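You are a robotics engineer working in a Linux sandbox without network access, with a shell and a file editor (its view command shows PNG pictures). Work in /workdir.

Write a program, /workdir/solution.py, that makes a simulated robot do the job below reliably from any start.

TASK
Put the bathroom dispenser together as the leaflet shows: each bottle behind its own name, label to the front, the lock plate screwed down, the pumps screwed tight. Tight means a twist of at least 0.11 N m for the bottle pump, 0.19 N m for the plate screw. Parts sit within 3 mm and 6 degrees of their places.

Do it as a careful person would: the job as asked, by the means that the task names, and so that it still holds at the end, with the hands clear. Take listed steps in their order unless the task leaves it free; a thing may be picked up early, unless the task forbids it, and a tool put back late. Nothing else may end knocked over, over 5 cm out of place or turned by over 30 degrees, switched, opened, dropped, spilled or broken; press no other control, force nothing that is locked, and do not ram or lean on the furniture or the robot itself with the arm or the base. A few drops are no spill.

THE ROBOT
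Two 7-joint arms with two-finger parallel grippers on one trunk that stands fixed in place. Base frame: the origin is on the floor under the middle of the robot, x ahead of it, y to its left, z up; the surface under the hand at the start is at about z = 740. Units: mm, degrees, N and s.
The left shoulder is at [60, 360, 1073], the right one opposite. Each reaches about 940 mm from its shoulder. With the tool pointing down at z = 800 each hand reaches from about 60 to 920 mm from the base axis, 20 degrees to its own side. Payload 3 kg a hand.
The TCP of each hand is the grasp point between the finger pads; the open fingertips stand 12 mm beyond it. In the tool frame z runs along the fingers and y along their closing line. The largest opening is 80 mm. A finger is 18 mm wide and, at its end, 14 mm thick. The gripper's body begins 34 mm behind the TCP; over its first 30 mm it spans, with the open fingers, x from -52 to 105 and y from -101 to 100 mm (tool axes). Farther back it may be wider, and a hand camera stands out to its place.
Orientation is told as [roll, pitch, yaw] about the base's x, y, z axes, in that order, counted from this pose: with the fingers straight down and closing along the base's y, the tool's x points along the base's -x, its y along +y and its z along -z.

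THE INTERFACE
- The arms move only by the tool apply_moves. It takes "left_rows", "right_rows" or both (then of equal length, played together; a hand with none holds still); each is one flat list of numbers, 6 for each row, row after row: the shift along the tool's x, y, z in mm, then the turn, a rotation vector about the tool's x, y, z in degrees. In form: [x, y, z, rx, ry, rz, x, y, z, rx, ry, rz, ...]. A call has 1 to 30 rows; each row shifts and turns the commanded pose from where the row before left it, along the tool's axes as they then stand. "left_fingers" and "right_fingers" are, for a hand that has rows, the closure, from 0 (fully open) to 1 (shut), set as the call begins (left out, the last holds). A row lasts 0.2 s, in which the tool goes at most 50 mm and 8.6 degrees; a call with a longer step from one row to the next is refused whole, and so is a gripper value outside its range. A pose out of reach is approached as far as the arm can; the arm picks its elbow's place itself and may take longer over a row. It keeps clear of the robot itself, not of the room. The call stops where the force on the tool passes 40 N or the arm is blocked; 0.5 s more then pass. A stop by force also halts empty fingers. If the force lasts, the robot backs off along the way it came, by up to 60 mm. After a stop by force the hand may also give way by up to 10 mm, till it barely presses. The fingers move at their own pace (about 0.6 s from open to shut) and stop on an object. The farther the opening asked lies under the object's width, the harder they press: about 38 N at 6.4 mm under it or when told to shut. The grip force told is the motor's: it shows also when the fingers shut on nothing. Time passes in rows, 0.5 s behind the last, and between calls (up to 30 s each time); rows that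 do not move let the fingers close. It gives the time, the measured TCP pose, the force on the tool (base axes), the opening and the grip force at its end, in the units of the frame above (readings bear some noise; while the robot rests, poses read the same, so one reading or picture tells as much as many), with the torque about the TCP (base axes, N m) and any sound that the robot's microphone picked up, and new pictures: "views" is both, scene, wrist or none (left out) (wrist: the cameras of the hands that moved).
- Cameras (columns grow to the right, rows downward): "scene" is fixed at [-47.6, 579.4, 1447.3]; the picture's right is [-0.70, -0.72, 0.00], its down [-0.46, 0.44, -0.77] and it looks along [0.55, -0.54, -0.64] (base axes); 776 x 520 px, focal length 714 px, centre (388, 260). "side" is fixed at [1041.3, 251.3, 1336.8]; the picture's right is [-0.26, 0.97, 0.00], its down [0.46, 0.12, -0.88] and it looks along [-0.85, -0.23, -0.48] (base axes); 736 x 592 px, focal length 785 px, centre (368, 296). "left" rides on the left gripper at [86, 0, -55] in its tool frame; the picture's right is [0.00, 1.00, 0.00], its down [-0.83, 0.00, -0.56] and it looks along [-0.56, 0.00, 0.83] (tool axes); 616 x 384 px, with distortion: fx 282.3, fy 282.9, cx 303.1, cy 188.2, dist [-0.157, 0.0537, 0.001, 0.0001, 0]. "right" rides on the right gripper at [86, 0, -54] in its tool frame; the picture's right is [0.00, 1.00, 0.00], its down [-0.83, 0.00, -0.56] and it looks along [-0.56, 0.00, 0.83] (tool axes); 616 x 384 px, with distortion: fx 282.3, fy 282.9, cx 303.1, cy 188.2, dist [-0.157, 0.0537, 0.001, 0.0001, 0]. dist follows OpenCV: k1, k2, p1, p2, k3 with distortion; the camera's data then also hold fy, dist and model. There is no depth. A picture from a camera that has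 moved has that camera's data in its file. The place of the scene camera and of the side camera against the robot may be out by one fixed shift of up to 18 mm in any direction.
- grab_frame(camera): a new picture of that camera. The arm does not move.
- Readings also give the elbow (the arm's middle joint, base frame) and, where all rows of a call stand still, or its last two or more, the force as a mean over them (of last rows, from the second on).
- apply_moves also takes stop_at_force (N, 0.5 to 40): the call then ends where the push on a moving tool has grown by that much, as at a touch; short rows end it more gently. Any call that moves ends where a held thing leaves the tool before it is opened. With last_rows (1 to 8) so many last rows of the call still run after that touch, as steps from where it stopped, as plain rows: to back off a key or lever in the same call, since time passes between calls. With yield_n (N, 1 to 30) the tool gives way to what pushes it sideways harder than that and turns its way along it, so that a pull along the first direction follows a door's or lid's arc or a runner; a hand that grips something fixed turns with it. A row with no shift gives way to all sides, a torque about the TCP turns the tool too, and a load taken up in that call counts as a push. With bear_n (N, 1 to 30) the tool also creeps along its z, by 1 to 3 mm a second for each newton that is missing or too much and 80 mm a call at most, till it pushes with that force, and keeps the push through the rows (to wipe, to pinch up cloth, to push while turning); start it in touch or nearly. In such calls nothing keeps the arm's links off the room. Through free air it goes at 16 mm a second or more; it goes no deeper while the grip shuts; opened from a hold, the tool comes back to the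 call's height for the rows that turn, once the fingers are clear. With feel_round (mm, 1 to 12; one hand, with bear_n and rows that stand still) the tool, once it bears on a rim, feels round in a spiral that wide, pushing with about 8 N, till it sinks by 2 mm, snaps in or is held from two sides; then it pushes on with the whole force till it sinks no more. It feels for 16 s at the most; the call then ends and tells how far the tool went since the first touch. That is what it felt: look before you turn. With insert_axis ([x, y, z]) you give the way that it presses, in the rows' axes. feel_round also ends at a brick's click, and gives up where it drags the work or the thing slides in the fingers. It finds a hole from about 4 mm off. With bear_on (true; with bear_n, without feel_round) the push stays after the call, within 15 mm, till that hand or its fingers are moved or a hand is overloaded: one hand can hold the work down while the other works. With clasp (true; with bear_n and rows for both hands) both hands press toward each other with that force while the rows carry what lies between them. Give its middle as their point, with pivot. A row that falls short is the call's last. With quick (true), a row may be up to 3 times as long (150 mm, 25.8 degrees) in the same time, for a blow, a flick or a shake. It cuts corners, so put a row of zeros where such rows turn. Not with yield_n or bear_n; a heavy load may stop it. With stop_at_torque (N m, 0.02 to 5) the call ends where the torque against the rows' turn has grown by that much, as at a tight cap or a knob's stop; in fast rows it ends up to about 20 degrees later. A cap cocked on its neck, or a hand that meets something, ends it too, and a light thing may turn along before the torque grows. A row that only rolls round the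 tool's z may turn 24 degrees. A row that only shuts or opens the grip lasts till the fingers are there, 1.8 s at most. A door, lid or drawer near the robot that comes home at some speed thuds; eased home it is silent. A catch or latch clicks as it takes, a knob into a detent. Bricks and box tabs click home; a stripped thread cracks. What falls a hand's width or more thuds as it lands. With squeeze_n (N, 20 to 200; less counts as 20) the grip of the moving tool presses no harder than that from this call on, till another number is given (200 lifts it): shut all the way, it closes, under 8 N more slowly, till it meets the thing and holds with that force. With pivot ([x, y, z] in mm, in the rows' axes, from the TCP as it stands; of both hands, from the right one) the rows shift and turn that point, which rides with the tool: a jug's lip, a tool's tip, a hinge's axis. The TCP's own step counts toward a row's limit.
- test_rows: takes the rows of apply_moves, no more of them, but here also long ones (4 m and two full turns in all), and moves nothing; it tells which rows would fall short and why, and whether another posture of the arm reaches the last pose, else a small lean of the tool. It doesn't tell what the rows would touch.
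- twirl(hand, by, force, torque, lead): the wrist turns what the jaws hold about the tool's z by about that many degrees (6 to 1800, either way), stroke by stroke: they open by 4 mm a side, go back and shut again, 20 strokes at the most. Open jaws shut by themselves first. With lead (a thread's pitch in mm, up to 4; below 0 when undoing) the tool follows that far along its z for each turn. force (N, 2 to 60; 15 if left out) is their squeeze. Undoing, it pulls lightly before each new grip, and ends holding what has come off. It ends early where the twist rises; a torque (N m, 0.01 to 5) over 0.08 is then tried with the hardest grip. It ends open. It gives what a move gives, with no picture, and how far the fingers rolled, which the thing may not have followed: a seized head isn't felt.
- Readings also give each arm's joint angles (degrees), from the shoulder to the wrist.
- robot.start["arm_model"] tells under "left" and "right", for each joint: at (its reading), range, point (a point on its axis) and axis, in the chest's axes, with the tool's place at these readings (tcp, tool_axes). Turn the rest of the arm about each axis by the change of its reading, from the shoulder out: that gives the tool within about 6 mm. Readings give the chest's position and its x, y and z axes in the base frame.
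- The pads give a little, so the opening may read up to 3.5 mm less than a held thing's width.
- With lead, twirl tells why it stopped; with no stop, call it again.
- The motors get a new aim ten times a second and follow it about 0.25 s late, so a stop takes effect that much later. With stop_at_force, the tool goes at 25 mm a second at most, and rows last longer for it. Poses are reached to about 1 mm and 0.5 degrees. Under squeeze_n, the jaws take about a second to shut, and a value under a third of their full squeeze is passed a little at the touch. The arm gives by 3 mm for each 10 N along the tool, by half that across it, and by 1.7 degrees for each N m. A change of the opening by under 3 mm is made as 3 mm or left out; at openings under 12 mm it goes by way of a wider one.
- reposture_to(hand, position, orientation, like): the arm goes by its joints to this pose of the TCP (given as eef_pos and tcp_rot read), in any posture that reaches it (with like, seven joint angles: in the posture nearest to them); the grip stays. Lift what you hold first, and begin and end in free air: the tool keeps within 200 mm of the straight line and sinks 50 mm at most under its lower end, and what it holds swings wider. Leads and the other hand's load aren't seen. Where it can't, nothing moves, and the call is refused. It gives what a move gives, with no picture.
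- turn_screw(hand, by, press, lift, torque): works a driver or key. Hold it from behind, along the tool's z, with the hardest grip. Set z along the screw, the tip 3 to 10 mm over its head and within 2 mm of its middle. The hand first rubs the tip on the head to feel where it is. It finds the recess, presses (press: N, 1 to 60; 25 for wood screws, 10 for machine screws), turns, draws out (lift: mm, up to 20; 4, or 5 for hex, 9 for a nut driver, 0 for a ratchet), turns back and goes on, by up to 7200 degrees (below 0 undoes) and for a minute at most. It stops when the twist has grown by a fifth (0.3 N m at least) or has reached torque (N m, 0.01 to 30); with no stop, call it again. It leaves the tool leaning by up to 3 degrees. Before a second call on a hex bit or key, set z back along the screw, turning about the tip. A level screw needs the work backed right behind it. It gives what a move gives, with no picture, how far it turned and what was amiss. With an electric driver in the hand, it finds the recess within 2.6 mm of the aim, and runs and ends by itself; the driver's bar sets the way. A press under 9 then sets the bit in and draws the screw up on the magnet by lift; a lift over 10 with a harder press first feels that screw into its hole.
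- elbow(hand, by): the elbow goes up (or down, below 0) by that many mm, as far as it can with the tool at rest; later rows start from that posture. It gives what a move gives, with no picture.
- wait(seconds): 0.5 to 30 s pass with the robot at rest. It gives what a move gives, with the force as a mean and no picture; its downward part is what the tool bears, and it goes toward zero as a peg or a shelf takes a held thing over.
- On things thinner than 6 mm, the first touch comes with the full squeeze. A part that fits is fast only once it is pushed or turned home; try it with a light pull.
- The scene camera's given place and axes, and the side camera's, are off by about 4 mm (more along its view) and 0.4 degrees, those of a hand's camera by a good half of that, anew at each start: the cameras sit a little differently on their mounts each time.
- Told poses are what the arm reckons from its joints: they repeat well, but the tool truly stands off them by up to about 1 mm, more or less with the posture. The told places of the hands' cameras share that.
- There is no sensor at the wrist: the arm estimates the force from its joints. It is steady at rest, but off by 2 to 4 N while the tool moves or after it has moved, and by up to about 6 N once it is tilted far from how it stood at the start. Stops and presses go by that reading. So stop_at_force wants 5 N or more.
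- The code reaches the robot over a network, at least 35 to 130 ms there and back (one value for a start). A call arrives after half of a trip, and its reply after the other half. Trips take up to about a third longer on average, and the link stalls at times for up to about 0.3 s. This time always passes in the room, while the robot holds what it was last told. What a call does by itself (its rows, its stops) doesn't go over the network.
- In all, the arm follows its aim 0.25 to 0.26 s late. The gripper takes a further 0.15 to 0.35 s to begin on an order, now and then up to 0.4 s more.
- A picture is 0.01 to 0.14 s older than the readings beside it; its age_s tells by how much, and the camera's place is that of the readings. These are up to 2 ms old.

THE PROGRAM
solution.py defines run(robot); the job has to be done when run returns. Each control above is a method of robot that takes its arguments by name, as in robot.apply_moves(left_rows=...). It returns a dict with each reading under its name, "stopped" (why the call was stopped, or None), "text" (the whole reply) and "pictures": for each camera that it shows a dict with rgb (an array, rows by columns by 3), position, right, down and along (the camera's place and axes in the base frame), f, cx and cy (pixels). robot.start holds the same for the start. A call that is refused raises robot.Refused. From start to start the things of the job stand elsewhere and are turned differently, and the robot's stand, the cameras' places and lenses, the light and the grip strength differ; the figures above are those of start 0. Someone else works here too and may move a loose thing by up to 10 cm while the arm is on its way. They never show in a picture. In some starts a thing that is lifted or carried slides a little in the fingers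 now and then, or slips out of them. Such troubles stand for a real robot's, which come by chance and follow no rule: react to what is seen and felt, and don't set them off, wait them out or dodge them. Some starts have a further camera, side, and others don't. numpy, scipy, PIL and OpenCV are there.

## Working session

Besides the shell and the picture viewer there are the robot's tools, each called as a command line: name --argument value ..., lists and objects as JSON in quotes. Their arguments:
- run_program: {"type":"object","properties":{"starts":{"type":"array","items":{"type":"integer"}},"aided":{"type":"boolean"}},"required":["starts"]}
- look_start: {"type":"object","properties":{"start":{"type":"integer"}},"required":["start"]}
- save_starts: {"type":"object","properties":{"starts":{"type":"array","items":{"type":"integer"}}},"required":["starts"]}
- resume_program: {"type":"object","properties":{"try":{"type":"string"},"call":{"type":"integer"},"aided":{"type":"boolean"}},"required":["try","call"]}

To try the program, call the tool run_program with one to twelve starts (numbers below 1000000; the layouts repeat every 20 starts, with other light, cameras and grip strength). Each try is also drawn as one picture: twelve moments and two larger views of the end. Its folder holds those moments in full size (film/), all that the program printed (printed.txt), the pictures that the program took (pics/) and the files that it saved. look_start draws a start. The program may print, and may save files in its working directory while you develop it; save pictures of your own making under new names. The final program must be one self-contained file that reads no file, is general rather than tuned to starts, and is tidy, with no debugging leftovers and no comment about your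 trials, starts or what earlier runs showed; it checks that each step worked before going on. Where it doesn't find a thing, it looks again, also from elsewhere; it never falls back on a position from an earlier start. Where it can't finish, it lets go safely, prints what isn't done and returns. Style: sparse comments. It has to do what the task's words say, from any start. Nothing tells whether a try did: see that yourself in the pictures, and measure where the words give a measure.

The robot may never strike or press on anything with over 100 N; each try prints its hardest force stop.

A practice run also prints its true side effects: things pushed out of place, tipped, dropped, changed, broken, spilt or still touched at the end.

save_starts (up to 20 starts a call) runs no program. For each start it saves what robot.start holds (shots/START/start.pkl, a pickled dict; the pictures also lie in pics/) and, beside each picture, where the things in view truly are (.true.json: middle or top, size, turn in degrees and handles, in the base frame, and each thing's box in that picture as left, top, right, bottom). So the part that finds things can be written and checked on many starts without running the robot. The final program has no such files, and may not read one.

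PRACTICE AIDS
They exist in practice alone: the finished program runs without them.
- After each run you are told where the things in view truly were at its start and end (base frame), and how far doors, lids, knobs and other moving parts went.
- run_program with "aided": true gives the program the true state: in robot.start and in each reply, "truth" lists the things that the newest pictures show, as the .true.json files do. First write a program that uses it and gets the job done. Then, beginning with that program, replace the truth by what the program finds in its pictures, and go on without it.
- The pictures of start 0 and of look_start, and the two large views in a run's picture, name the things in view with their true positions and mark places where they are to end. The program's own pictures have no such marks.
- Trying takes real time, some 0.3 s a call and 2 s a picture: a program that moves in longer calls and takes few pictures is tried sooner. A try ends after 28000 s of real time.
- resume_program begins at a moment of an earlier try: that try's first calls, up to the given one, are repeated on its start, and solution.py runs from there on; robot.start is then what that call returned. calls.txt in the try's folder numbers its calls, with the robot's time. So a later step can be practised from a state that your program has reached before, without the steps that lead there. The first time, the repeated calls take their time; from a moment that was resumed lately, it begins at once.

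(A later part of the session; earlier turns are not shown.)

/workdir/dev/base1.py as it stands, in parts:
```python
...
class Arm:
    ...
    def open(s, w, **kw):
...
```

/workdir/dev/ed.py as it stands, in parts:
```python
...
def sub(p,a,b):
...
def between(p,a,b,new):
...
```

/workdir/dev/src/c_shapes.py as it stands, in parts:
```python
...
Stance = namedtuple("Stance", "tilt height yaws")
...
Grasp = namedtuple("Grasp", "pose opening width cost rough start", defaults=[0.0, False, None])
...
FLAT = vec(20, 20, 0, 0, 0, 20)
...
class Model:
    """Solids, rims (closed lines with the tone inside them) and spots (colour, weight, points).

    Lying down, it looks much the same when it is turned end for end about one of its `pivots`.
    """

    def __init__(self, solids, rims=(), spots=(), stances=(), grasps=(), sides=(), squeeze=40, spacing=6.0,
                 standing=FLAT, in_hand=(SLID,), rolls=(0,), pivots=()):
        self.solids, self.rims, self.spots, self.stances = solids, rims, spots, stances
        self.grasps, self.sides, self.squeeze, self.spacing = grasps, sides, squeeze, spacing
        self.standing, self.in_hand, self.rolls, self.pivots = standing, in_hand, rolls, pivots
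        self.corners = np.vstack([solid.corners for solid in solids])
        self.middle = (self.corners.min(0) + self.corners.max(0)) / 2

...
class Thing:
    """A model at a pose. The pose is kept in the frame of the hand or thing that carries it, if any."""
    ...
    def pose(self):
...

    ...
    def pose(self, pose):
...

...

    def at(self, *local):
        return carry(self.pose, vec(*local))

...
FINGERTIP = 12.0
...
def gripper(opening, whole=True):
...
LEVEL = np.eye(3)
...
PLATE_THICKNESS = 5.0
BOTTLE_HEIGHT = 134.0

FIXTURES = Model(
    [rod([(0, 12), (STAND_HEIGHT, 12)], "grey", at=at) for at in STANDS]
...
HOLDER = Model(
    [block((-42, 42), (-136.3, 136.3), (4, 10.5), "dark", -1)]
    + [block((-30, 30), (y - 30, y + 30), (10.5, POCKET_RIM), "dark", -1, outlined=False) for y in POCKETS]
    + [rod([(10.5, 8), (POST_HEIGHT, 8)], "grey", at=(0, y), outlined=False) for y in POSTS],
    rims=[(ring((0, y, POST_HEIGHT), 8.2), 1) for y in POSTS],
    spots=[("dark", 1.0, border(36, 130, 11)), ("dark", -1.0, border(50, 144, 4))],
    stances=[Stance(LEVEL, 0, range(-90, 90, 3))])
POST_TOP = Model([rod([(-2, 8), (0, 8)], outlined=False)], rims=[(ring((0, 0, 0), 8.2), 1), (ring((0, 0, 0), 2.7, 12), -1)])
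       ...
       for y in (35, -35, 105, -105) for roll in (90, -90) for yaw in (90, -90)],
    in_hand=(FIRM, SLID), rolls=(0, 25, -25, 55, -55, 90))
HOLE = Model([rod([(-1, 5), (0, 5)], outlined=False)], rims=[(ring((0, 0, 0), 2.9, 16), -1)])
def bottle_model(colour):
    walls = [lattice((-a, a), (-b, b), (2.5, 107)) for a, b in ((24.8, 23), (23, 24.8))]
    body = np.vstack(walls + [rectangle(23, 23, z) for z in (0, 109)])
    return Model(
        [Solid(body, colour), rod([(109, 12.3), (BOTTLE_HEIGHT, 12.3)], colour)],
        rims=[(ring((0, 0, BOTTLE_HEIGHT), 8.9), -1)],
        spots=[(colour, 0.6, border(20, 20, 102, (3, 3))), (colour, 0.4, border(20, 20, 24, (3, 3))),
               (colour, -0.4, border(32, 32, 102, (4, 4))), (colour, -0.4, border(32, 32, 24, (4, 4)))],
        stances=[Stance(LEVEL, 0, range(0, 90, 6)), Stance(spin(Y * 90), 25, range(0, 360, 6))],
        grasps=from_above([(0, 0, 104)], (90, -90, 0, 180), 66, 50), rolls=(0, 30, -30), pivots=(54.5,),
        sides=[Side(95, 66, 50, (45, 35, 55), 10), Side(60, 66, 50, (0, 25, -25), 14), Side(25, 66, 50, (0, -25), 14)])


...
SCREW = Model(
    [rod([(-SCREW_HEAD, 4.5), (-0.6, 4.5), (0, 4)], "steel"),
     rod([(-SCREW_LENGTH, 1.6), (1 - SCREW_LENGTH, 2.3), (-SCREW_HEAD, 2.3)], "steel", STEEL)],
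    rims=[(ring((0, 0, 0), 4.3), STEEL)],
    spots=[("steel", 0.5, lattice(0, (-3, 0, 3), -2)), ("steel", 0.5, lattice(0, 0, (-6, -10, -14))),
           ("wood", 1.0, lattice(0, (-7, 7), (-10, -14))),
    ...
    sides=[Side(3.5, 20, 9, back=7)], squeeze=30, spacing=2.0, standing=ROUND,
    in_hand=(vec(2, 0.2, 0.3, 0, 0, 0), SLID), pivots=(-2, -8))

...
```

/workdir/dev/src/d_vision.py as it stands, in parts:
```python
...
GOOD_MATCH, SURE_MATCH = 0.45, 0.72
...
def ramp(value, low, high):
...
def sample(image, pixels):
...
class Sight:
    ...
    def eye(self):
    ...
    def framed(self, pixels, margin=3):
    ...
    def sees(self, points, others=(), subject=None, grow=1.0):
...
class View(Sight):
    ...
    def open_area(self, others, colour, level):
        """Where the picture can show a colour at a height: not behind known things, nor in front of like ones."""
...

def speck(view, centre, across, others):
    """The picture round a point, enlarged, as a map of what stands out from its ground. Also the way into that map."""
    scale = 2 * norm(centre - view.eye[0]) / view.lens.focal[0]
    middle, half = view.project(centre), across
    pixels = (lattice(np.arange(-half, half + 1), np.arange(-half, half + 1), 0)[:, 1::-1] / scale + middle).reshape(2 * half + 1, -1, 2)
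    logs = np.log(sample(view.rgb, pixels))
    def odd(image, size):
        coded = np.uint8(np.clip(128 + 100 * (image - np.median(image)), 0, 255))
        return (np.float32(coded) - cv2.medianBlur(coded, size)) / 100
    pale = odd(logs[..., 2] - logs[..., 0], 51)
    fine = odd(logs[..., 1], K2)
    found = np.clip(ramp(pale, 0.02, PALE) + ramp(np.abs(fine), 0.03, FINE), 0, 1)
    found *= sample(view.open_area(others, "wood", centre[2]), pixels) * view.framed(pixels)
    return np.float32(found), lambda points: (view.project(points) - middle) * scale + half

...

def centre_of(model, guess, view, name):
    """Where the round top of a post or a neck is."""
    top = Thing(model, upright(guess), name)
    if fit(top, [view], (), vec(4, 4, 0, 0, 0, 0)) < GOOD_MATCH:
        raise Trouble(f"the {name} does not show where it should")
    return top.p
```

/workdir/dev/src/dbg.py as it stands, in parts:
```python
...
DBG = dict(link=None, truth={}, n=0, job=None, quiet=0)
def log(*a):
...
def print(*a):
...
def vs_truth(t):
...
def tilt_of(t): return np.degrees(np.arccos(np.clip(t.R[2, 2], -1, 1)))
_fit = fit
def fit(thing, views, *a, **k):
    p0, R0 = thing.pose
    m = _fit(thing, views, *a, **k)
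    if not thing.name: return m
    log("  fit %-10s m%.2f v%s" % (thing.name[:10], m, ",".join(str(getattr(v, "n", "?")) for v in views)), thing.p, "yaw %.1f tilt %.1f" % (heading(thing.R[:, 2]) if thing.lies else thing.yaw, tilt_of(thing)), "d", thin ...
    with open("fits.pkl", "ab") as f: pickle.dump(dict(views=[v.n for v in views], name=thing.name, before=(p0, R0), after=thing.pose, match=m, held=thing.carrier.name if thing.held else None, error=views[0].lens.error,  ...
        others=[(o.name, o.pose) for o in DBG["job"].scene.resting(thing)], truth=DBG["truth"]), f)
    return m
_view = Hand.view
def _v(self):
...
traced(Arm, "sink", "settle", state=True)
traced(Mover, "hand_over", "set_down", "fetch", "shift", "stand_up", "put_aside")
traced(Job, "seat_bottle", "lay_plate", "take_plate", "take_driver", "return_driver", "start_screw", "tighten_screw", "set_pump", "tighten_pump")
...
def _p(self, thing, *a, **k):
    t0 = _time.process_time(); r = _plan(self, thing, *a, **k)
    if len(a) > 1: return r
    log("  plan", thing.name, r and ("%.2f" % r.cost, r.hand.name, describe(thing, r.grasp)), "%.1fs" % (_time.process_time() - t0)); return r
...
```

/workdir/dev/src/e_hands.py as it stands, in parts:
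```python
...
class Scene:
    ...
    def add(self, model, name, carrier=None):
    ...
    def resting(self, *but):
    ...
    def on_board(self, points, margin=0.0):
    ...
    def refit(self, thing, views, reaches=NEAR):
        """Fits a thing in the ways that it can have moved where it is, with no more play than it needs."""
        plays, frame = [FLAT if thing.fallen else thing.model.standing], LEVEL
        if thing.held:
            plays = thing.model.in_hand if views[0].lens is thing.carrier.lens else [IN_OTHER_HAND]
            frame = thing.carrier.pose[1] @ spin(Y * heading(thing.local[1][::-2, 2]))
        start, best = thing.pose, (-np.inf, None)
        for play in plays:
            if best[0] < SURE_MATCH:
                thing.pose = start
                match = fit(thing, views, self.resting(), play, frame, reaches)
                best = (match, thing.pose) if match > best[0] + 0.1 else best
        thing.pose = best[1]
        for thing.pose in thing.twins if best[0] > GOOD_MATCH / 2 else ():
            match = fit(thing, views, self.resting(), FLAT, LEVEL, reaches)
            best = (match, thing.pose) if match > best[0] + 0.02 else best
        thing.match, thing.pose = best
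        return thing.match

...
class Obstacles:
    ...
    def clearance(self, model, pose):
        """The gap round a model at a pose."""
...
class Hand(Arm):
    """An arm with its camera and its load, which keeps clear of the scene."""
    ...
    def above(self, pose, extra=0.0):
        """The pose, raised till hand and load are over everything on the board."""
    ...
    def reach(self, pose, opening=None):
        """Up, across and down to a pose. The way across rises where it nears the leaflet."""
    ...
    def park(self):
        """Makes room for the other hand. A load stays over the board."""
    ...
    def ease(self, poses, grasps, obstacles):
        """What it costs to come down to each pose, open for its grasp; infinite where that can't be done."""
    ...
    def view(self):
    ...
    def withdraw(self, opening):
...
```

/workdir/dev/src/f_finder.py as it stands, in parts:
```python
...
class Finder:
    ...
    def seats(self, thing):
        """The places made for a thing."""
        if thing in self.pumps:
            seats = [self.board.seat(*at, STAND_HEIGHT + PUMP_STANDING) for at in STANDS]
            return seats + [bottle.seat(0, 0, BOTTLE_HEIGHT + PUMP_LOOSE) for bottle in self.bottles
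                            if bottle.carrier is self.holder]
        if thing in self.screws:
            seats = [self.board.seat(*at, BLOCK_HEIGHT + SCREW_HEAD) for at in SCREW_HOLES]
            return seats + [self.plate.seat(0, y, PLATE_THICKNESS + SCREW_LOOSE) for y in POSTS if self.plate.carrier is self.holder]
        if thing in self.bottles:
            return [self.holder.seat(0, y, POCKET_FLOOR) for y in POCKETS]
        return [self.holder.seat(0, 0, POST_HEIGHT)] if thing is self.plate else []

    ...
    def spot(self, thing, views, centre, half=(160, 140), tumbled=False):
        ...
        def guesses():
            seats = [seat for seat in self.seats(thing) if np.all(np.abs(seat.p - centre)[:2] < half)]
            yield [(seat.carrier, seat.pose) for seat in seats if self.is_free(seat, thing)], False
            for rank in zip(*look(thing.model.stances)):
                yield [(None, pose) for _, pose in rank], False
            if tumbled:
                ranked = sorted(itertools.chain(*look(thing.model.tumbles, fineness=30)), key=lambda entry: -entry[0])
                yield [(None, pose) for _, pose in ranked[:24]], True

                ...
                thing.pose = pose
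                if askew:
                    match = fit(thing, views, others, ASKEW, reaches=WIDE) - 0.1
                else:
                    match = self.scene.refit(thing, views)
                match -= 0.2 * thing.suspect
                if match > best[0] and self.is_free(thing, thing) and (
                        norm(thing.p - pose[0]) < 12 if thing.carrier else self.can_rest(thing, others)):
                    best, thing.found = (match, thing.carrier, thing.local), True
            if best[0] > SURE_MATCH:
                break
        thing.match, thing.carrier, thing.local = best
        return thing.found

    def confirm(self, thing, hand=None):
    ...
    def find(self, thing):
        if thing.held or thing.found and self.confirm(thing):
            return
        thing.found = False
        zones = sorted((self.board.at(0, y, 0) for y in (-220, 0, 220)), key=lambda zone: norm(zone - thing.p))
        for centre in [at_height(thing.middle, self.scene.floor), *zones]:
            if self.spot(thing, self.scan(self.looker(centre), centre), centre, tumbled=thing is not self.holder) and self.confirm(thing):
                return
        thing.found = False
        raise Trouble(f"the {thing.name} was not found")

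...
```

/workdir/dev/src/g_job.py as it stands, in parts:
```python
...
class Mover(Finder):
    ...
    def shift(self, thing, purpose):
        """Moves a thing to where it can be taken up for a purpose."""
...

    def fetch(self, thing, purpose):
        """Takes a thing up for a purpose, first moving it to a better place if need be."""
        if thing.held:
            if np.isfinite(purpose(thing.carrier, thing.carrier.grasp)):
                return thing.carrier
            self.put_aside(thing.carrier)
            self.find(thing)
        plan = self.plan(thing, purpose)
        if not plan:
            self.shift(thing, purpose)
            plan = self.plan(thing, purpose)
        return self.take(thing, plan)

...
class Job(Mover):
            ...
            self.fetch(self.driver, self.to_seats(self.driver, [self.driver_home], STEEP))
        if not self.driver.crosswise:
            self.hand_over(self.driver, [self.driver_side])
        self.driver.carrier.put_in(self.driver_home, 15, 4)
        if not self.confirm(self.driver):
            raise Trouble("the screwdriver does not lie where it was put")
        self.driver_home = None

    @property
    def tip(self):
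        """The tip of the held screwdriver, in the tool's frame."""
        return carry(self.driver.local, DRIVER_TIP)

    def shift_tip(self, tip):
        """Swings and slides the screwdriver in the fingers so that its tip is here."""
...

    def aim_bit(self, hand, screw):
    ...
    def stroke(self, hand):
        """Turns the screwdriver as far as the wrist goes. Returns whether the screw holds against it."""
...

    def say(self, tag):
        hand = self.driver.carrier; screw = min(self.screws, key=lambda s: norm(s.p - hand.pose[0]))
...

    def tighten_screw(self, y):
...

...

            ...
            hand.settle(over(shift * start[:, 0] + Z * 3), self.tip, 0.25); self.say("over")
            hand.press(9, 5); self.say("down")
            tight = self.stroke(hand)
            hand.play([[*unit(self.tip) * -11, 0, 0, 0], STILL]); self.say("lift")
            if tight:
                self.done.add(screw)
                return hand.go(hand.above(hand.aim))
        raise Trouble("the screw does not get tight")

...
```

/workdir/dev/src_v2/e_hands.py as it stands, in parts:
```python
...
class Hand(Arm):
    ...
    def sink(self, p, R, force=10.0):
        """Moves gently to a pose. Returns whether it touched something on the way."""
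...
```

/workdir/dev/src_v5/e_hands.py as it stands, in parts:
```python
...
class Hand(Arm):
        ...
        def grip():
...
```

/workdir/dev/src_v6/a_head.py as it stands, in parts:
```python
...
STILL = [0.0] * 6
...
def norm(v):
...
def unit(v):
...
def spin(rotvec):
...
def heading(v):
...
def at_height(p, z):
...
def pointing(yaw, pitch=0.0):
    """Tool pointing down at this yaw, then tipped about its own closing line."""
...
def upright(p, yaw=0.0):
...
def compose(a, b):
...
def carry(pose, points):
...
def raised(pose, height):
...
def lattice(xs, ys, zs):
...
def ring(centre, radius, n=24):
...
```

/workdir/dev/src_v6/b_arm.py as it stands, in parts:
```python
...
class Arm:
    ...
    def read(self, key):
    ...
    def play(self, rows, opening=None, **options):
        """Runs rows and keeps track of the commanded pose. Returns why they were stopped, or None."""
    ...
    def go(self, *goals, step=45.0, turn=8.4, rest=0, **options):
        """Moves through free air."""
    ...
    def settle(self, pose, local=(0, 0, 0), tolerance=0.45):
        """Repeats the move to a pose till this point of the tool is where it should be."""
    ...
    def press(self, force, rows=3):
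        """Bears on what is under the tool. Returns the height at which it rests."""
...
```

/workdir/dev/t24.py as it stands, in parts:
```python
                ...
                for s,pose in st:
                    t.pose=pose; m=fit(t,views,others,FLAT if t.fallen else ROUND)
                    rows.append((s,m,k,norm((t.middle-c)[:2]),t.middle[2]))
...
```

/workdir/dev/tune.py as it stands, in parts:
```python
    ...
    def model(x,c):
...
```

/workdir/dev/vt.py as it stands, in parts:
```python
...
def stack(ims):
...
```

```bash
cd /workdir; python3 - <<'E'
exec(open('/workdir/dev/ed.py').read())
between('d_vision.py','def speck(','def centre_of(','''class Patch:
    """A part of a picture at two pixels to the mm, as a map of what stands out from its ground."""

    def __init__(self, view, centre, half, others):
        self.view, self.scale = view, 2 * norm(centre - view.eye[0]) / view.lens.focal[0]
        self.corner = view.project(centre) - half / self.scale
        rows, columns = np.indices((2 * half + 1,) * 2)
        pixels = self.corner + np.stack([columns, rows], -1) / self.scale
        logs = np.log(sample(view.rgb, pixels))
        paler, finer = self.relief(logs[..., 2] - logs[..., 0], 51), self.relief(logs[..., 1], 21)
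        found = np.minimum(1, ramp(paler, 0.02, 0.25) + ramp(np.abs(finer), 0.03, 0.4))
        found *= sample(view.open_area(others, "wood", centre[2]), pixels) * view.framed(pixels)
        grain = 0.1 * ((rows + columns) % 2)  # keeps faint marks from correlating well
        self.map = np.float32(found + grain)

    @staticmethod
    def relief(image, size):
        coded = np.uint8(np.clip(128 + 100 * (image - np.median(image)), 0, 255))
        return (np.float32(coded) - cv2.medianBlur(coded, size)) / 100

    def project(self, points):
        return (self.view.project(points) - self.corner) * self.scale

    def likeness(self, thing, places, half=28):
        """How well the thing's shape fits with its middle at each place."""
        shape = np.zeros((2 * half + 1,) * 2, np.uint8)
        for solid in thing.model.solids:
            corners = self.project(carry(thing.pose, solid.corners)) - self.project(thing.middle) + half
            cv2.fillConvexPoly(shape, cv2.convexHull(np.int32(16 * corners)), 255, cv2.LINE_8, 4)
        scores = cv2.matchTemplate(self.map, cv2.GaussianBlur(np.float32(shape), (0, 0), 1), cv2.TM_CCOEFF_NORMED)
        return sample(scores, self.project(places) - half)


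def fit_area(thing, views, others):
    """Like `fit`, for a thing that is too small and shiny to go by its edges."""
    patches = [Patch(view, thing.middle, 56, others) for view in views if view.sees(thing.marks, others, thing).mean() > 0.6]
    places, best = thing.middle + lattice(*[np.arange(-9, 9.1, 0.5)] * 2, 0), (0, thing.pose)
    for turn in range(-180, 180, 5 if thing.lies else 360) if patches else ():
        R = spin(Z * turn * thing.lies) @ thing.R
        ghost = Thing(thing.model, (thing.middle - R @ thing.model.middle, R))
        scores = np.mean([patch.likeness(ghost, places) for patch in patches], axis=0)
        scores -= 0.08 * (thing.found and thing.lies and abs(turn) > 45)
        if scores.max() > best[0]:
            best = scores.max(), (places[scores.argmax()] - R @ thing.model.middle, R)
    thing.match, thing.pose = ramp(best[0], 0.45, 0.95), best[1]
    return thing.match


''')
sub('e_hands.py','''        plays, frame = [FLAT if''','''        if thing.model is SCREW and not thing.carrier:
            return fit_area(thing, views, self.resting(thing))
        plays, frame = [FLAT if''')
sub('c_shapes.py','''SLID), pivots=(-2, -8))''','SLID))')
sub('c_shapes.py','''when it is turned end for end about one of its `pivots`''','''when it is turned end for end about one of its `pivots`''')
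sub('f_finder.py','''            if tumbled:
''','''            if tumbled and thing.model not in (HOLDER, SCREW):
''')
sub('f_finder.py','tumbled=thing is not self.holder','tumbled=True')
sub('f_finder.py','''                    best, thing.found = (match, thing.carrier, thing.local), True
''','''                    best = match, thing.carrier, thing.local
''')
sub('f_finder.py','''        thing.match, thing.carrier, thing.local = best
''','''        thing.match, thing.carrier, thing.local = best
        thing.found = thing.match > GOOD_MATCH
''')
sub('g_job.py','''    def fetch(self''','''    def drag(self, screw):
        """Pinches a hemmed-in screw any way round, and draws it along the board into the open."""
        obstacles, grasp, options = self.scene.obstacles(screw), Grasp(None, 26, 0), []
        middle = at_height(screw.middle, screw.corners[:, 2].min() + FINGERTIP + 0.7)
        starts = [(middle + pointing(yaw) @ offset, pointing(yaw))
                  for yaw in range(0, 360, 15) for offset in lattice((0, -6, 6), (0, -3, 3), 0)]
        for hand in self.hands:
            if not hand.load:
                costs = hand.ease(starts, [grasp] * len(starts), obstacles) + [norm(p - middle) / 5 for p, _ in starts]
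                options.append((costs.min(), hand, starts[costs.argmin()]))
        cost, hand, (p, R) = min(options, key=lambda option: option[0])

        def room(way):
            free = min(obstacles.clearance(gripper(16), (p + share * way, R)) for share in (0.2, 0.4, 0.6, 0.8, 1))
            spot = ring(middle + way, 25, 4)
            return (free > 1) * self.scene.on_board(spot).all() * np.linalg.norm(obstacles.cloud - middle - way, axis=1).min()

        way = max((way for length in (25, 45, 70) for way in ring(0 * Z, length)), key=room)
        if np.isfinite(cost) and room(way):
            hand.other.park()
            hand.reach((p + Z * 30, R), grasp.opening)
            hand.settle((p + Z * 25, R))
            hand.sink((p, R))
            hand.grip(0, 20)
            hand.sink((hand.pose[0] + way + Z, R))
            hand.withdraw(grasp.opening)
            screw.pose = screw.p + way, screw.R
            self.find(screw)

    def fetch(self''')
sub('g_job.py','''            self.shift(thing, purpose)
''','''            if thing in self.screws:
                self.drag(thing)
            else:
                self.shift(thing, purpose)
''')
sub('dbg.py','''_view = Hand.view''','''_fit_area = fit_area
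def fit_area(thing, views, others):
    p0, R0 = thing.pose; m = _fit_area(thing, views, others)
    if m > 0.3 or thing.found: log("  area %-10s m%.2f v%s" % (thing.name[:10], m, ",".join(str(v.n) for v in views)), thing.p, "yaw %.0f tilt %.0f" % (heading(thing.R[:, 2]), tilt_of(thing)), vs_truth(thing))
    with open("fits.pkl", "ab") as f: pickle.dump(dict(views=[v.n for v in views], name=thing.name, before=(p0, R0), after=thing.pose, match=m, held=None, error=views[0].lens.error, t=DBG.get("t"),
        others=[(o.name, o.pose) for o in others], truth=DBG["truth"]), f)
    return m
_view = Hand.view''')
sub('dbg.py','if len(a) > 1: return r','if len(a) > 1 or k: return r')
sub('dbg.py','"shift", "stand_up"','"shift", "drag", "stand_up"')
E
sed -i 's/m=fit(t,views,others,FLAT if t.fallen else ROUND)/t.found=False; m=fit_area(t,views,others)/' dev/t24.py; python3 dev/t24.py; dev/res.sh 040_start49 244
```

```text
038_start49 [11, 12, 13, 14, 15, 16] [447.  88. 754.] seen by 5
    s2.47 m0.83 k1 d0 | s2.30 m0.82 k1 d1 | s2.36 m0.82 k1 d1 | s2.55 m0.62 k3 d108 | s2.63 m0.62 k3 d108 | s2.55 m0.61 k3 d108
038_start49 [54, 55, 56] [446.  88. 753.] seen by 3
    s2.45 m0.90 k1 d2 | s2.59 m0.90 k1 d2 | s2.52 m0.90 k1 d2 | s2.43 m0.55 k0 d1 | s2.31 m0.54 k0 d1 | s2.14 m0.20 k0 d204
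038_start49 [57, 58, 59] [446.  88. 753.] seen by 3
    s2.40 m0.88 k1 d2 | s2.50 m0.88 k1 d2 | s2.50 m0.88 k1 d2 | s2.38 m0.38 k0 d2 | s2.25 m0.38 k0 d2 | s2.30 m0.00 k0 d192
038_start49 [64, 65, 66] [446.  88. 753.] seen by 2
    s2.50 m0.94 k1 d4 | s2.44 m0.94 k1 d4 | s2.46 m0.94 k1 d4 | s2.30 m0.66 k0 d5 | s2.22 m0.65 k0 d4 | s2.17 m0.61 k0 d5
038_start49 [67, 68, 69] [446.  88. 753.] seen by 3
    s2.41 m0.85 k1 d2 | s2.34 m0.85 k1 d1 | s2.32 m0.85 k1 d1 | s2.17 m0.39 k0 d2 | s2.39 m0.38 k0 d2 | s2.15 m0.00 k0 d179
2400 solution.py
```

resume_program --try "040_start49" --call 244 --aided true

```text
start 49: the program ran to its end; ended at 1561 s after 462 calls; force stops 0; side effects: none; picture: runs/041_start49/film.png
truly, at the start (base frame, mm): shampoo dispenser bottle middle [449.0, 175.0, 817.0], turned 82.0 degrees; shower gel dispenser bottle middle [598.0, 190.0, 817.0], turned -90.0 degrees; lotion dispenser bottle middle [518.0, 105.0, 817.0], turned -90.0 degrees; lock plate middle [508.0, -100.0, 764.0], turned -90.0 degrees; bottle pump middle [451.0, -305.0, 823.0], turned -90.0 degrees; bottle pump middle [491.0, -395.0, 823.0], turned -90.0 degrees; bottle pump middle [581.0, -325.0, 823.0], turned -90.0 degrees; plate screw middle [447.0, 88.0, 754.0], turned -56.0 degrees; plate screw middle [428.0, -15.0, 762.0], turned -90.0 degrees; cross screwdriver middle [428.0, -160.0, 765.0], turned -90.0 degrees; dispenser job board middle [528.0, -100.0, 800.0], turned -90.0 degrees; dispenser holder middle [613.0, -100.0, 811.0], turned -90.0 degrees; dispenser leaflet middle [785.0, -100.0, 873.0], turned -90.0 degrees
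truly, at the end (base frame, mm): shampoo dispenser bottle middle [619.0, -7.0, 829.0], turned -94.0 degrees; shower gel dispenser bottle middle [614.0, -77.0, 829.0], turned -94.0 degrees; lotion dispenser bottle middle [608.0, -147.0, 829.0], turned -95.0 degrees; lock plate middle [614.0, -76.0, 875.0], turned -94.0 degrees; bottle pump middle [451.0, -305.0, 823.0], turned -90.0 degrees; bottle pump middle [491.0, -395.0, 823.0], turned -90.0 degrees; bottle pump middle [583.0, -321.0, 823.0], turned -133.0 degrees; plate screw middle [623.0, 44.0, 873.0], turned -111.0 degrees; plate screw middle [604.0, -199.0, 873.0], turned 136.0 degrees
Could not put a pump on the lotion bottle: the lotion bottle is not where it was.
Could not put a pump on the lotion bottle: the pump does not come to rest in its place.
Could not put a pump on the lotion bottle: the pump does not come to rest in its place.
Could not put a pump on the lotion bottle: the pump does not come to rest in its place.
Could not put a pump on the lotion bottle: the pump does not come to rest in its place.
Could not put a pump on the lotion bottle: the pump does not come to rest in its place.
Could not take stock: the pump does not come to rest in its place.
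Could not put a pump on the lotion bottle: the pump is not where it was.
Could not put a pump on the lotion bottle: the pump is not where it was.
Not done: put a pump on the lotion bottle 7
```

```bash
cd /workdir; L=runs/041_start49/log.txt; sed -n '1,/===== tighten the right/p' $L | grep -E "area|drag|pick|lower|sink|>>|proud|=====|hole" | cut -c1-140 | head -50; echo ...; sed -n '/===== put a pump on the lotion/,$p' $L | grep -vE "view |settle|^ *[0-9]+ # " | cut -c1-150 | head -30
```

```text
 ===== put in the left screw call 244
 567   area screw      m0.00 v61 [432.1  91.5 755.3] yaw 173 tilt 78 | err -20.1  93.6   0.7 tyaw -29 tilt 78
 567   area screw      m0.00 v61 [432.1  91.5 755.3] yaw 173 tilt 78 | err -20.1  93.6   0.7 tyaw -29 tilt 78
 572   area screw      m0.00 v62 [432.1  76.5 755.3] yaw 173 tilt 78 | err -20.1  78.6   0.7 tyaw -29 tilt 78
 572   area screw      m0.00 v62 [432.1  76.5 755.3] yaw 173 tilt 78 | err -20.1  78.6   0.7 tyaw -29 tilt 78
 584   area screw      m0.37 v63,64,65 [459.4   2.1 766.1] yaw 0 tilt 0 | err  -0.6   5.1   5.1 tyaw -29 tilt 78
 584   area screw      m0.90 v63,64,65 [457.2   3.3 755.3] yaw 113 tilt 78 | err   0.3  -0.9   0.7 tyaw -29 tilt 78
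 588   area screw      m1.00 v66 [456.7   3.3 755.3] yaw 113 tilt 78 | err  -0.2  -0.9   0.7 tyaw -29 tilt 78
 588 # drag screw call 257
 603   sink -> False r [459.7  -3.4 763.2] [0.1, -0.1, -0.1] F [0.5, 0.9, 1.0] Tz 0.03 w 25.9
 608   sink -> False r [493.9  57.9 763.6] [0.1, -0.1, -0.1] F [-0.2, 0.4, -1.2] Tz -0.12 w 15.8
 614   area screw      m0.95 v67 [490.2  63.5 755.3] yaw 113 tilt 78 | err  -0.7  -0.7   0.7 tyaw -31 tilt 78
 620 # pick screw  call 272
 626   area screw      m1.00 v68 [491.2  64.  755.3] yaw 113 tilt 78 | err   0.3  -0.2   0.7 tyaw -31 tilt 78
 628   area screw      m0.70 v69 [491.2  64.  755.3] yaw 113 tilt 78 | err   0.3  -0.2   0.7 tyaw -31 tilt 78
 633   sink -> False l [490.6  66.  764.7] [-0.1, 12.1, -67.1] F [-0.8, -1.7, 0.4] Tz 0.02 w 20.3
 652    >> stopped in row 9 (left hand): the force on the tool changed by as much as was asked; the commanded pose now lies on the row's lin
 652   sink -> True l [613.7  29.4 898.2] [0.2, 87.6, 88.1] F [-0.7, -4.8, -4.0] Tz 0.14 w 7.9
 652   lower -> -2.4 l [613.7  29.4 898.2] [0.2, 87.6, 88.1] F [-0.7, -4.8, -4.0] Tz 0.14 w 7.9
 655   fit screw hole m0.90 v72 [621.9  21.8 877.1] yaw 0.0 tilt 0.0 d [-0.3  0.4  0. ] 0.0  | err  -0.1  -1.2 -14.4 tyaw 164 tilt 4
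 661    >> stopped in row 12 (left hand): the force on the tool changed by as much as was asked; the commanded pose now lies on the row's li
 661   sink -> True l [622.3  29.2 890.3] [-0.7, 87.6, 87.2] F [-2.3, -3.3, -4.2] Tz 0.16 w 8.0
 661   lower -> -1.0 l [622.3  29.2 890.3] [-0.7, 87.6, 87.2] F [-2.3, -3.3, -4.2] Tz 0.16 w 8.0
 664 ===== put in the left screw call 304
 668 # pick screw  call 306
 677   sink -> False l [622.2  20.3 894.2] [0.2, -0.3, -91.8] F [-1.8, 1.2, 0.3] Tz 0.02 w 20.0
 687   fit screw hole m1.00 v78 [621.2  20.8 877.1] yaw 0.0 tilt 0.0 d [-0.7 -1.   0. ] 0.0  | err  -0.8  -2.2 -14.4 tyaw 165 tilt 1
 691   fit screw hole m0.92 v79 [621.4  20.9 877.1] yaw 0.0 tilt 0.0 d [0.1 0.1 0. ] 0.0  | err   0.4  -1.1 -14.4 tyaw 165 tilt 1
 697    >> stopped in row 11 (left hand): the force on the tool changed by as much as was asked; the commanded pose now lies on the row's li
 697   sink -> True l [621.1  21.3 894. ] [-0.1, -0.2, -92.0] F [-1.0, 0.0, 0.9] Tz 0.07 w 7.9
 697   lower -> -1.1 l [621.1  21.3 894. ] [-0.1, -0.2, -92.0] F [-1.0, 0.0, 0.9] Tz 0.07 w 7.9
 747    >> fingers rolled: 760.0
 747    >> strokes: 6
 796    >> fingers rolled: 760.0
 796    >> strokes: 6
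 846    >> fingers rolled: 760.0
 846    >> strokes: 5
 850    >> stopped in row 6 (left hand): the force on the tool changed by as much as was asked; the commanded pose now lies on the row's lin
 850   sink -> True l [620.4  21.  894.2] [-0.7, -0.8, 145.3] F [0.1, 0.1, 0.4] Tz 0.03 w 0.2
 850 proud 1.0622304978769535
 853 ===== tighten the right screw call 343
...
1076 ===== put a pump on the lotion bottle call 463
1076   plan pump ('0.00', 'right', 'yaw 0') 0.1s
1076   plan pump ('0.00', 'right', 'yaw 0') 0.1s
1076   plan pump ('0.01', 'right', 'yaw -180') 0.1s
1085   fit pump       m1.00 v99 [ 587.7 -325.   863.1] yaw 0.1 tilt 0.0 d [-0.4  0.5 -0. ] 0.0  | err   0.2  -0.0   0.6 tyaw 0 tilt 0
1092   fit pump       m0.86 v100,101 [ 587.6 -324.7  863.1] yaw 0.1 tilt 0.0 d [-0.1  0.3 -0. ] 0.0  | err   0.1   0.3   0.6 tyaw 0 tilt 0
1092   plan pump ('0.00', 'right', 'yaw 0') 0.1s
1099   fit pump       m0.89 v102 [ 587.4 -325.   863.1] yaw 0.3 tilt 0.0 d [-0.2 -0.4 -0. ] 0.0  | err  -0.1  -0.1   0.6 tyaw 0 tilt 0
1101   fit pump       m0.90 v103 [ 587.4 -324.9  863.1] yaw 0.3 tilt 0.0 d [ 0.1  0.2 -0. ] 0.0  | err  -0.1   0.1   0.6 tyaw 0 tilt 0
1105   sink -> False r [ 587.3 -325.2  863.3] [0.1, -0.2, 0.3] F [0.2, 2.6, 0.9] Tz -0.09 w 49.9
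1106   close_on -> None r [ 587.5 -325.4  863.4] [0.0, 0.1, 0.3] F [-0.3, 2.4, 2.1] Tz -0.14 w 32.3
1111   fit pump       m0.58 v104 [ 612.9 -170.2 1025.8] yaw -1.8 tilt 0.2 d [-0.2 -0.  -0.2] 0.1 HELD | err  -0.5  -0.1   0.3 tyaw -2 tilt 0
1111   fit pump       m0.59 v104 [ 614.8 -170.3 1024. ] yaw -1.8 tilt 1.7 d [ 1.7 -0.1 -2.1] 1.7 HELD | err   0.1  -0.1  -1.3 tyaw -2 tilt 0
1111   fit lotion bot m0.26 v104 [ 613.6 -166.1  762.1] yaw 12.3 tilt 0.0 d [0.5 4.4 0. ] 14.1  | err   5.6 -19.1   0.1 tyaw -4 tilt 0
1111   fit lotion bot m0.33 v104 [ 603.9 -171.4  762.1] yaw -5.0 tilt 0.0 d [-9.3 -0.9  0. ] 3.2  | err  -4.1 -24.4   0.1 tyaw -4 tilt 0
1111 PRINT Could not put a pump on the lotion bottle: the lotion bottle is not where it was.
1119   fit pump       m0.55 v105 [ 612.9 -170.3 1055.7] yaw -1.8 tilt 0.2 d [ 0.2 -0.  -0.2] 0.0 HELD | err   0.5  -0.2   0.2 tyaw -2 tilt 0
1119   fit pump       m0.64 v105 [ 614.6 -170.4 1054.1] yaw -1.8 tilt 2.0 d [ 1.8 -0.1 -1.8] 2.1 HELD | err   0.7  -0.2  -1.2 tyaw -2 tilt 0
1127   fit holder     m0.68 v106 [612.3 -99.5 750.1] yaw -4.4 tilt 0.0 d [-3.   1.1  0. ] 2.6  | err  -0.7 -22.5   2.1 tyaw -4 tilt 0
1127 ===== put a pump on the lotion bottle call 493
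1127   plan pump None 0.0s
1127   plan pump None 0.0s
1134   fit pump       m0.59 v107 [ 606.7 -169.8 1025.5] yaw -4.4 tilt 0.2 d [ 0.1  0.  -0. ] 0.1 HELD | err   0.3  -0.2   0.0 tyaw -5 tilt 0
1134   fit pump       m0.53 v107 [ 608.2 -170.  1024. ] yaw -4.4 tilt 1.9 d [ 1.6 -0.1 -1.6] 1.9 HELD | err   0.5  -0.2  -1.3 tyaw -5 tilt 0
1134   fit lotion bot m0.19 v107 [ 605.2 -167.1  762.1] yaw 9.6 tilt 0.0 d [-1.8  2.1  0. ] 14.0  | err  -2.8 -20.1   0.1 tyaw -4 tilt 0
1134   fit lotion bot m0.23 v107 [ 605.7 -166.9  762.1] yaw 10.1 tilt 0.0 d [-1.3  2.3  0. ] 14.5  | err  -2.3 -19.9   0.1 tyaw -4 tilt 0
1138   fit pump       m0.57 v108 [ 606.7 -170.  1013.9] yaw -4.4 tilt 0.2 d [ 0. -0. -0.] 0.1 HELD | err   0.3  -0.3  -0.6 tyaw -5 tilt 0
1138   fit pump       m0.53 v108 [ 608.3 -170.1 1012.4] yaw -4.4 tilt 1.9 d [ 1.6 -0.1 -1.6] 1.9 HELD | err   0.5  -0.3  -1.9 tyaw -5 tilt 0
1138   fit lotion bot m0.30 v108 [ 602.5 -167.2  762.1] yaw 2.6 tilt 0.0 d [-4.5  2.1  0. ] 7.0  | err  -5.5 -20.2   0.1 tyaw -4 tilt 0
1138   fit lotion bot m0.28 v108 [ 602.9 -167.2  762.1] yaw 4.2 tilt 0.0 d [-4.  2.  0.] 8.5  | err  -5.1 -20.2   0.1 tyaw -4 tilt 0
```

```bash
cd /workdir; L=runs/041_start49/log.txt; sed -n '/===== tighten the right/,/===== put a pump on the lotion/p' $L | grep -E "=====|@|lock plate|fit screw  " | cut -c1-175 | head -50
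```

```text
 853 ===== tighten the right screw call 343
 921   fit lock plate m0.96 v86 [618.6 -98.7 872.1] yaw -0.6 tilt 0.0 d [1.4 2.3 0. ] 1.4  | err  -0.4   0.3  -0.4 tyaw -1 tilt 0
 921   fit screw      m0.74 v86 [ 617.2 -221.9  881.1] yaw -0.6 tilt 0.0 d [-0.1 -1.2  0. ] 0.0  | err   0.2   0.1  -0.9 tyaw 32 tilt 0
 926 @ plate [ 4.8 11.1 -4. ] tip [  1.    0.1 178.7] Tz 0.05 F [1.5, 0.1, 3.9] | err   0.2   0.1  -0.9 tyaw 32 tilt 0
 928   fit lock plate m0.96 v87 [618.7 -98.4 872.1] yaw -0.6 tilt 0.0 d [0.1 0.3 0. ] 0.0  | err  -0.3   0.6  -0.4 tyaw -1 tilt 0
 928   fit screw      m0.60 v87 [ 616.6 -221.6  881.1] yaw -0.6 tilt 0.0 d [-0.6  0.   0. ] 0.0  | err  -0.4   0.4  -0.9 tyaw 32 tilt 0
 932 @ over [ 0.7 -0.2  3.1] tip [  0.8   0.4 178.7] Tz -0.04 F [-0.3, 2.4, -0.4] | err  -0.4   0.4  -0.9 tyaw 32 tilt 0
 933 @ down [-0.9  0.4 -1.2] tip [  0.8   0.4 178.7] Tz -0.07 F [-1.7, 1.1, 8.7] | err  -0.4   0.4  -0.9 tyaw 32 tilt 0
 940 @ turn False left 186 [-0.1 -0.1 -2.5] tip [  0.8   0.4 178.7] Tz -0.18 F [-2.0, 1.0, 8.6] | err  -0.4   0.4  -0.9 tyaw 32 tilt 0
 941 @ lift [-0.6  0.2  3.9] tip [  0.8   0.4 178.7] Tz -0.31 F [-0.6, -0.1, -1.5] | err  -0.4   0.4  -0.9 tyaw 32 tilt 0
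 947   fit lock plate m0.96 v88 [619.  -98.5 872.1] yaw -0.6 tilt 0.0 d [ 0.3 -0.1  0. ] 0.0  | err  -0.0   0.5  -0.4 tyaw -1 tilt 0
 947   fit screw      m0.68 v88 [ 617.4 -221.5  881.1] yaw -0.6 tilt 0.0 d [0.5 0.1 0. ] 0.0  | err   0.4   0.5  -0.9 tyaw -116 tilt 0
 950 @ over [0.3 0.9 3. ] tip [  0.7   1.  178.7] Tz -0.14 F [0.9, 2.0, 0.2] | err   0.4   0.5  -0.9 tyaw -116 tilt 0
 952 @ down [ 1.  -0.4  0.4] tip [  0.7   1.  178.7] Tz -0.09 F [0.3, 1.2, 8.4] | err   0.4   0.5  -0.9 tyaw -116 tilt 0
 958 @ turn False left 186 [ 0.1 -2.5 -0.1] tip [  0.7   1.  178.7] Tz -0.16 F [-1.6, -0.5, 7.9] | err   0.4   0.5  -0.9 tyaw -116 tilt 0
 959 @ lift [-0.  -0.   5.7] tip [  0.7   1.  178.7] Tz -0.19 F [-0.7, 0.8, -1.0] | err   0.4   0.5  -0.9 tyaw -116 tilt 0
 965   fit lock plate m0.95 v89 [618.6 -98.4 872.1] yaw -0.6 tilt 0.0 d [-0.4  0.2  0. ] 0.0  | err  -0.4   0.6  -0.4 tyaw -1 tilt 0
 965   fit screw      m0.73 v89 [ 616.5 -221.9  881.1] yaw -0.6 tilt 0.0 d [-0.5 -0.5  0. ] 0.0  | err  -0.5   0.1  -0.9 tyaw 130 tilt 0
 969 @ over [ 0.9 -0.2  3. ] tip [  1.3   1.5 178.7] Tz -0.13 F [1.0, 0.5, 0.8] | err  -0.5   0.1  -0.9 tyaw 130 tilt 0
 970 @ down [-1.3  0.3 -2.2] tip [  1.3   1.5 178.7] Tz -0.08 F [-2.2, -1.0, 6.2] | err  -0.5   0.1  -0.9 tyaw 130 tilt 0
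 977 @ turn False left 186 [ 0.2  0.4 -3.5] tip [  1.3   1.5 178.7] Tz -0.09 F [-0.1, 1.7, 7.4] | err  -0.5   0.1  -0.9 tyaw 130 tilt 0
 978 @ lift [0.3 0.  3. ] tip [  1.3   1.5 178.7] Tz -0.21 F [-0.4, 0.6, -1.9] | err  -0.5   0.1  -0.9 tyaw 130 tilt 0
 984   fit lock plate m0.96 v90 [618.8 -98.5 872.1] yaw -0.6 tilt 0.0 d [ 0.3 -0.2  0. ] 0.0  | err  -0.2   0.5  -0.4 tyaw -1 tilt 0
 984   fit screw      m0.76 v90 [ 617.3 -221.8  881.1] yaw -0.6 tilt 0.0 d [0.5 0.3 0. ] 0.0  | err   0.3   0.2  -0.9 tyaw -26 tilt 0
 985 @ over [-0.8  0.3  2.7] tip [  1.2   1.6 178.7] Tz -0.12 F [0.3, 0.6, -1.0] | err   0.3   0.2  -0.9 tyaw -26 tilt 0
 986 @ down [-1.  -0.  -3.5] tip [  1.2   1.6 178.7] Tz 0.1 F [0.5, 0.7, 9.1] | err   0.3   0.2  -0.9 tyaw -26 tilt 0
 992 @ turn True left 186 [-1.1  0.3 -3.3] tip [  1.2   1.6 178.7] Tz -0.24 F [1.7, 0.4, -0.2] | err   0.3   0.2  -0.9 tyaw -26 tilt 0
 993 @ step [-0.9  0.4 -3.5] tip [  1.2   1.6 178.7] Tz 0.26 F [0.4, 0.5, 10.6] | err   0.3   0.2  -0.9 tyaw -26 tilt 0
 994 @ step [-0.9  0.5 -3.5] tip [  1.2   1.6 178.7] Tz 0.4 F [-0.7, -0.7, 9.5] | err   0.3   0.2  -0.9 tyaw -26 tilt 0
 995 @ lift [-2.   0.3  4.1] tip [  1.2   1.6 178.7] Tz -0.18 F [-0.5, 1.2, -0.3] | err   0.3   0.2  -0.9 tyaw -26 tilt 0
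 996 ===== tighten the left screw call 414
1002   fit lock plate m0.99 v92 [619.  -98.6 872.1] yaw -0.7 tilt 0.0 d [ 0.1 -0.   0. ] 0.1  | err  -1.0   0.4  -0.4 tyaw -1 tilt 0
1002   fit screw      m0.58 v92 [619.7  22.1 881.1] yaw -0.7 tilt 0.0 d [-0.6 -1.3  0. ] 0.0  | err  -0.3   0.1   0.1 tyaw 57 tilt 0
1005 @ plate [ -2.3 -10.3  -4. ] tip [  0.6   1.4 179. ] Tz 0.03 F [-0.6, -1.6, 0.3] | err  -0.3   0.1   0.1 tyaw 57 tilt 0
1006   fit lock plate m0.98 v93 [619.  -98.7 872.1] yaw -0.7 tilt 0.0 d [ 0.1 -0.1  0. ] 0.0  | err  -1.0   0.3  -0.4 tyaw -1 tilt 0
1006   fit screw      m0.67 v93 [620.8  22.3 881.1] yaw -0.7 tilt 0.0 d [1.  0.3 0. ] 0.0  | err   0.8   0.3   0.1 tyaw 57 tilt 0
1010 @ over [-0.5  0.5  3. ] tip [  0.4   1.3 179. ] Tz -0.04 F [1.4, 1.4, -1.2] | err   0.8   0.3   0.1 tyaw 57 tilt 0
1012 @ down [-1.6  0.2 -2.7] tip [  0.4   1.3 179. ] Tz -0.04 F [-1.9, -0.5, 7.7] | err   0.8   0.3   0.1 tyaw 57 tilt 0
1016 @ turn True left 186 [-0.6  0.1 -4. ] tip [  0.4   1.3 179. ] Tz -0.09 F [-1.1, 2.1, 1.0] | err   0.8   0.3   0.1 tyaw 57 tilt 0
1017 @ step [-0.3  0.4 -4. ] tip [  0.4   1.3 179. ] Tz 0.23 F [-1.3, 0.2, 7.3] | err   0.8   0.3   0.1 tyaw 57 tilt 0
1018 @ step [-0.3  0.3 -4. ] tip [  0.4   1.3 179. ] Tz 0.24 F [1.3, 2.1, 6.7] | err   0.8   0.3   0.1 tyaw 57 tilt 0
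1019 @ step [-0.4  0.5 -4. ] tip [  0.4   1.3 179. ] Tz 0.22 F [0.0, 1.3, 8.4] | err   0.8   0.3   0.1 tyaw 57 tilt 0
1021 @ step [-0.4  0.3 -4. ] tip [  0.4   1.3 179. ] Tz 0.18 F [-0.5, -1.3, 6.8] | err   0.8   0.3   0.1 tyaw 57 tilt 0
1022 @ step [-0.3  0.5 -4. ] tip [  0.4   1.3 179. ] Tz 0.17 F [-0.6, -2.1, 8.0] | err   0.8   0.3   0.1 tyaw 57 tilt 0
1023 @ turn True left 88 [-0.1  0.5 -4. ] tip [  0.4   1.3 179. ] Tz -0.07 F [-2.2, 0.5, 0.0] | err   0.8   0.3   0.1 tyaw 57 tilt 0
1024 @ step [-0.2  0.4 -4. ] tip [  0.4   1.3 179. ] Tz 0.46 F [-1.2, -0.4, 9.1] | err   0.8   0.3   0.1 tyaw 57 tilt 0
1026 @ step [-0.1  0.5 -4.1] tip [  0.4   1.3 179. ] Tz 0.55 F [0.2, 1.2, 8.5] | err   0.8   0.3   0.1 tyaw 57 tilt 0
1026 @ lift [ 1.6 -2.1 -0.6] tip [  0.4   1.3 179. ] Tz 0.23 F [0.8, -1.1, -8.4] | err   0.8   0.3   0.1 tyaw 57 tilt 0
1027 ===== put the screwdriver back call 437
1076 ===== put a pump on the lotion bottle call 463
```

```bash
cd /workdir; cat > dev/t28.py <<'E'
import re,glob,sys,numpy as np,collections
D=collections.defaultdict(list)
for f in sorted(glob.glob('/workdir/runs/*/log.txt')):
    if int(f.split('/')[-2][:3])<int(sys.argv[1]): continue
    for l in open(f):
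        m=re.match(r' *\d+ +fit (.{10}) m([\d.]+) v(\d+) .*?(HELD)? \| err +(\S+) +(\S+)',l)
        if m:
            e=np.hypot(float(m[5]),float(m[6])); n=m[1].strip(); n='bottle' if n[:5] in('shamp','showe','lotio') else n
            D[n+(' held' if m[4] else '')].append((float(m[2]),e))
for k,v in sorted(D.items()):
    v=np.array(v); g=v[v[:,1]<4,0]; b=v[(v[:,1]>8),0]
    if len(g)>10 and k not in('screw hole',): print('%-18s good n%4d'%(k,len(g)),np.round(np.percentile(g,[0,2,10,50]),2),'bad n%3d'%len(b),np.sort(b)[::-1][:6])
E
python3 dev/t28.py 34
```

```text
board              good n  66 [0.53 0.59 0.72 0.82] bad n 57 [0.77 0.77 0.77 0.77 0.76 0.76]
bottle             good n 175 [0.36 0.39 0.78 0.93] bad n 34 [0.85 0.85 0.85 0.82 0.8  0.8 ]
bottle held        good n  42 [0.83 0.83 0.87 0.96] bad n  0 []
holder             good n 205 [0.64 0.68 0.81 0.97] bad n229 [0.75 0.74 0.74 0.73 0.72 0.72]
lock plate         good n 135 [0.27 0.59 0.84 0.96] bad n  8 [0.27 0.21 0.03 0.   0.   0.  ]
lock plate held    good n  85 [0.24 0.25 0.3  0.7 ] bad n 12 [0.37 0.37 0.36 0.32 0.32 0.32]
pump               good n 135 [0.34 0.38 0.64 0.8 ] bad n  0 []
pump held          good n 141 [0.12 0.16 0.37 0.57] bad n 39 [0.53 0.53 0.52 0.46 0.42 0.42]
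screw              good n 128 [0.4  0.44 0.52 0.76] bad n 39 [0.66 0.59 0.58 0.58 0.56 0.53]
screw held         good n 124 [0.46 0.49 0.62 0.86] bad n  3 [0.65 0.59 0.51]
screwdrive         good n  40 [0.73 0.73 0.75 0.81] bad n  0 []
screwdrive held    good n  37 [0.45 0.62 0.74 0.81] bad n  0 []
```

```bash
cd /workdir; python3 - <<'E'
exec(open('/workdir/dev/ed.py').read())
sub('c_shapes.py','''Lying down, it looks much the same when it is turned end for end about one of its `pivots`.''','''`doubles` are poses, in its own frame, in which it looks much the same.''')
sub('c_shapes.py','rolls=(0,), pivots=()):','rolls=(0,), doubles=()):')
sub('c_shapes.py','self.rolls, self.pivots = standing, in_hand, rolls, pivots','self.rolls, self.doubles = standing, in_hand, rolls, doubles')
sub('c_shapes.py','rolls=(0, 30, -30), pivots=(54.5,),','rolls=(0, 30, -30), doubles=[(Z * 109, spin(X * 180))],')
between('c_shapes.py','''    @property
    def twins''','    def at(self','''    @property
    def doubles(self):
        poses = [] if self.carrier else [compose(self.pose, double) for double in self.model.doubles]
        return [pose for pose in poses if self.lies or pose[1][2, 2] > 0]

''')
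sub('c_shapes.py','''BOTTLE_HEIGHT = 134.0
''','''BOTTLE_HEIGHT = 134.0
LENGTHWISE = [upright((0, y, 0)) for y in range(-98, 99, 14) if y]
''')
sub('c_shapes.py','''    stances=[Stance(LEVEL, 0, range(-90, 90, 3))])''','''    stances=[Stance(LEVEL, 0, range(-90, 90, 3))], doubles=LENGTHWISE)''')
sub('c_shapes.py','''rolls=(0, 25, -25, 55, -55, 90))''','''rolls=(0, 25, -25, 55, -55, 90), doubles=LENGTHWISE)''')
sub('e_hands.py','''        thing.pose = best[1]
        for thing.pose in thing.twins if best[0] > GOOD_MATCH / 2 else ():
            match = fit(thing, views, self.resting(), FLAT, LEVEL, reaches)
            best = (match, thing.pose) if match > best[0] + 0.02 else best
''','''        thing.pose = best[1]
        for thing.pose in thing.doubles if 0.35 < best[0] < 0.92 else ():
            match = fit(thing, views, self.resting(), FLAT, LEVEL, reaches)
            best = (match, thing.pose) if match > best[0] + 0.06 else best
''')
sub('g_job.py','''            hand.press(9, 5); self.say("down")
            tight = self.stroke(hand)
            hand.play([[*unit(self.tip) * -11, 0, 0, 0], STILL]); self.say("lift")
            if tight:
                self.done.add(screw)
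                return hand.go(hand.above(hand.aim))
''','''            hand.press(9, 5); self.say("down")
            tight = self.stroke(hand)
            self.draw_bit(hand)
            if tight:
                self.done.add(screw)
                return hand.go(hand.above(raised(hand.aim, 25)), step=10.0)
''')
sub('g_job.py','''    def say(self''','''    def draw_bit(self, hand):
        """Eases the twist, so that the bit comes out without lifting the holder."""
        axis = unit(self.tip)
        for _ in range(4):
            hand.play([[0, 0, 0, *axis * -3], STILL], pivot=self.tip)
            hand.play([[*axis * -5.5, 0, 0, 0]] * 2 + [STILL] * 2); self.say("lift")
            if hand.read("wrist_force")[2] > -5:
                break
            hand.play([[*axis * 7, 0, 0, 0]])

    def say(self''')
sub('dbg.py','''    m = _fit(thing, views, *a, **k)
    if not thing.name: return m
''','''    m = _fit(thing, views, *a, **k)
    key = (id(thing), getattr(views[0], "n", 0)); prev = DBG.get("lastfit", (None, 0)); DBG["lastfit"] = key, max(m, prev[1]) if prev[0] == key else m
    if not thing.name or prev[0] == key and m <= prev[1] + 0.01: return m
''')
E
dev/mk.sh dev/src/dbg.py dev/e14.py
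```

```text
2410 solution.py
```

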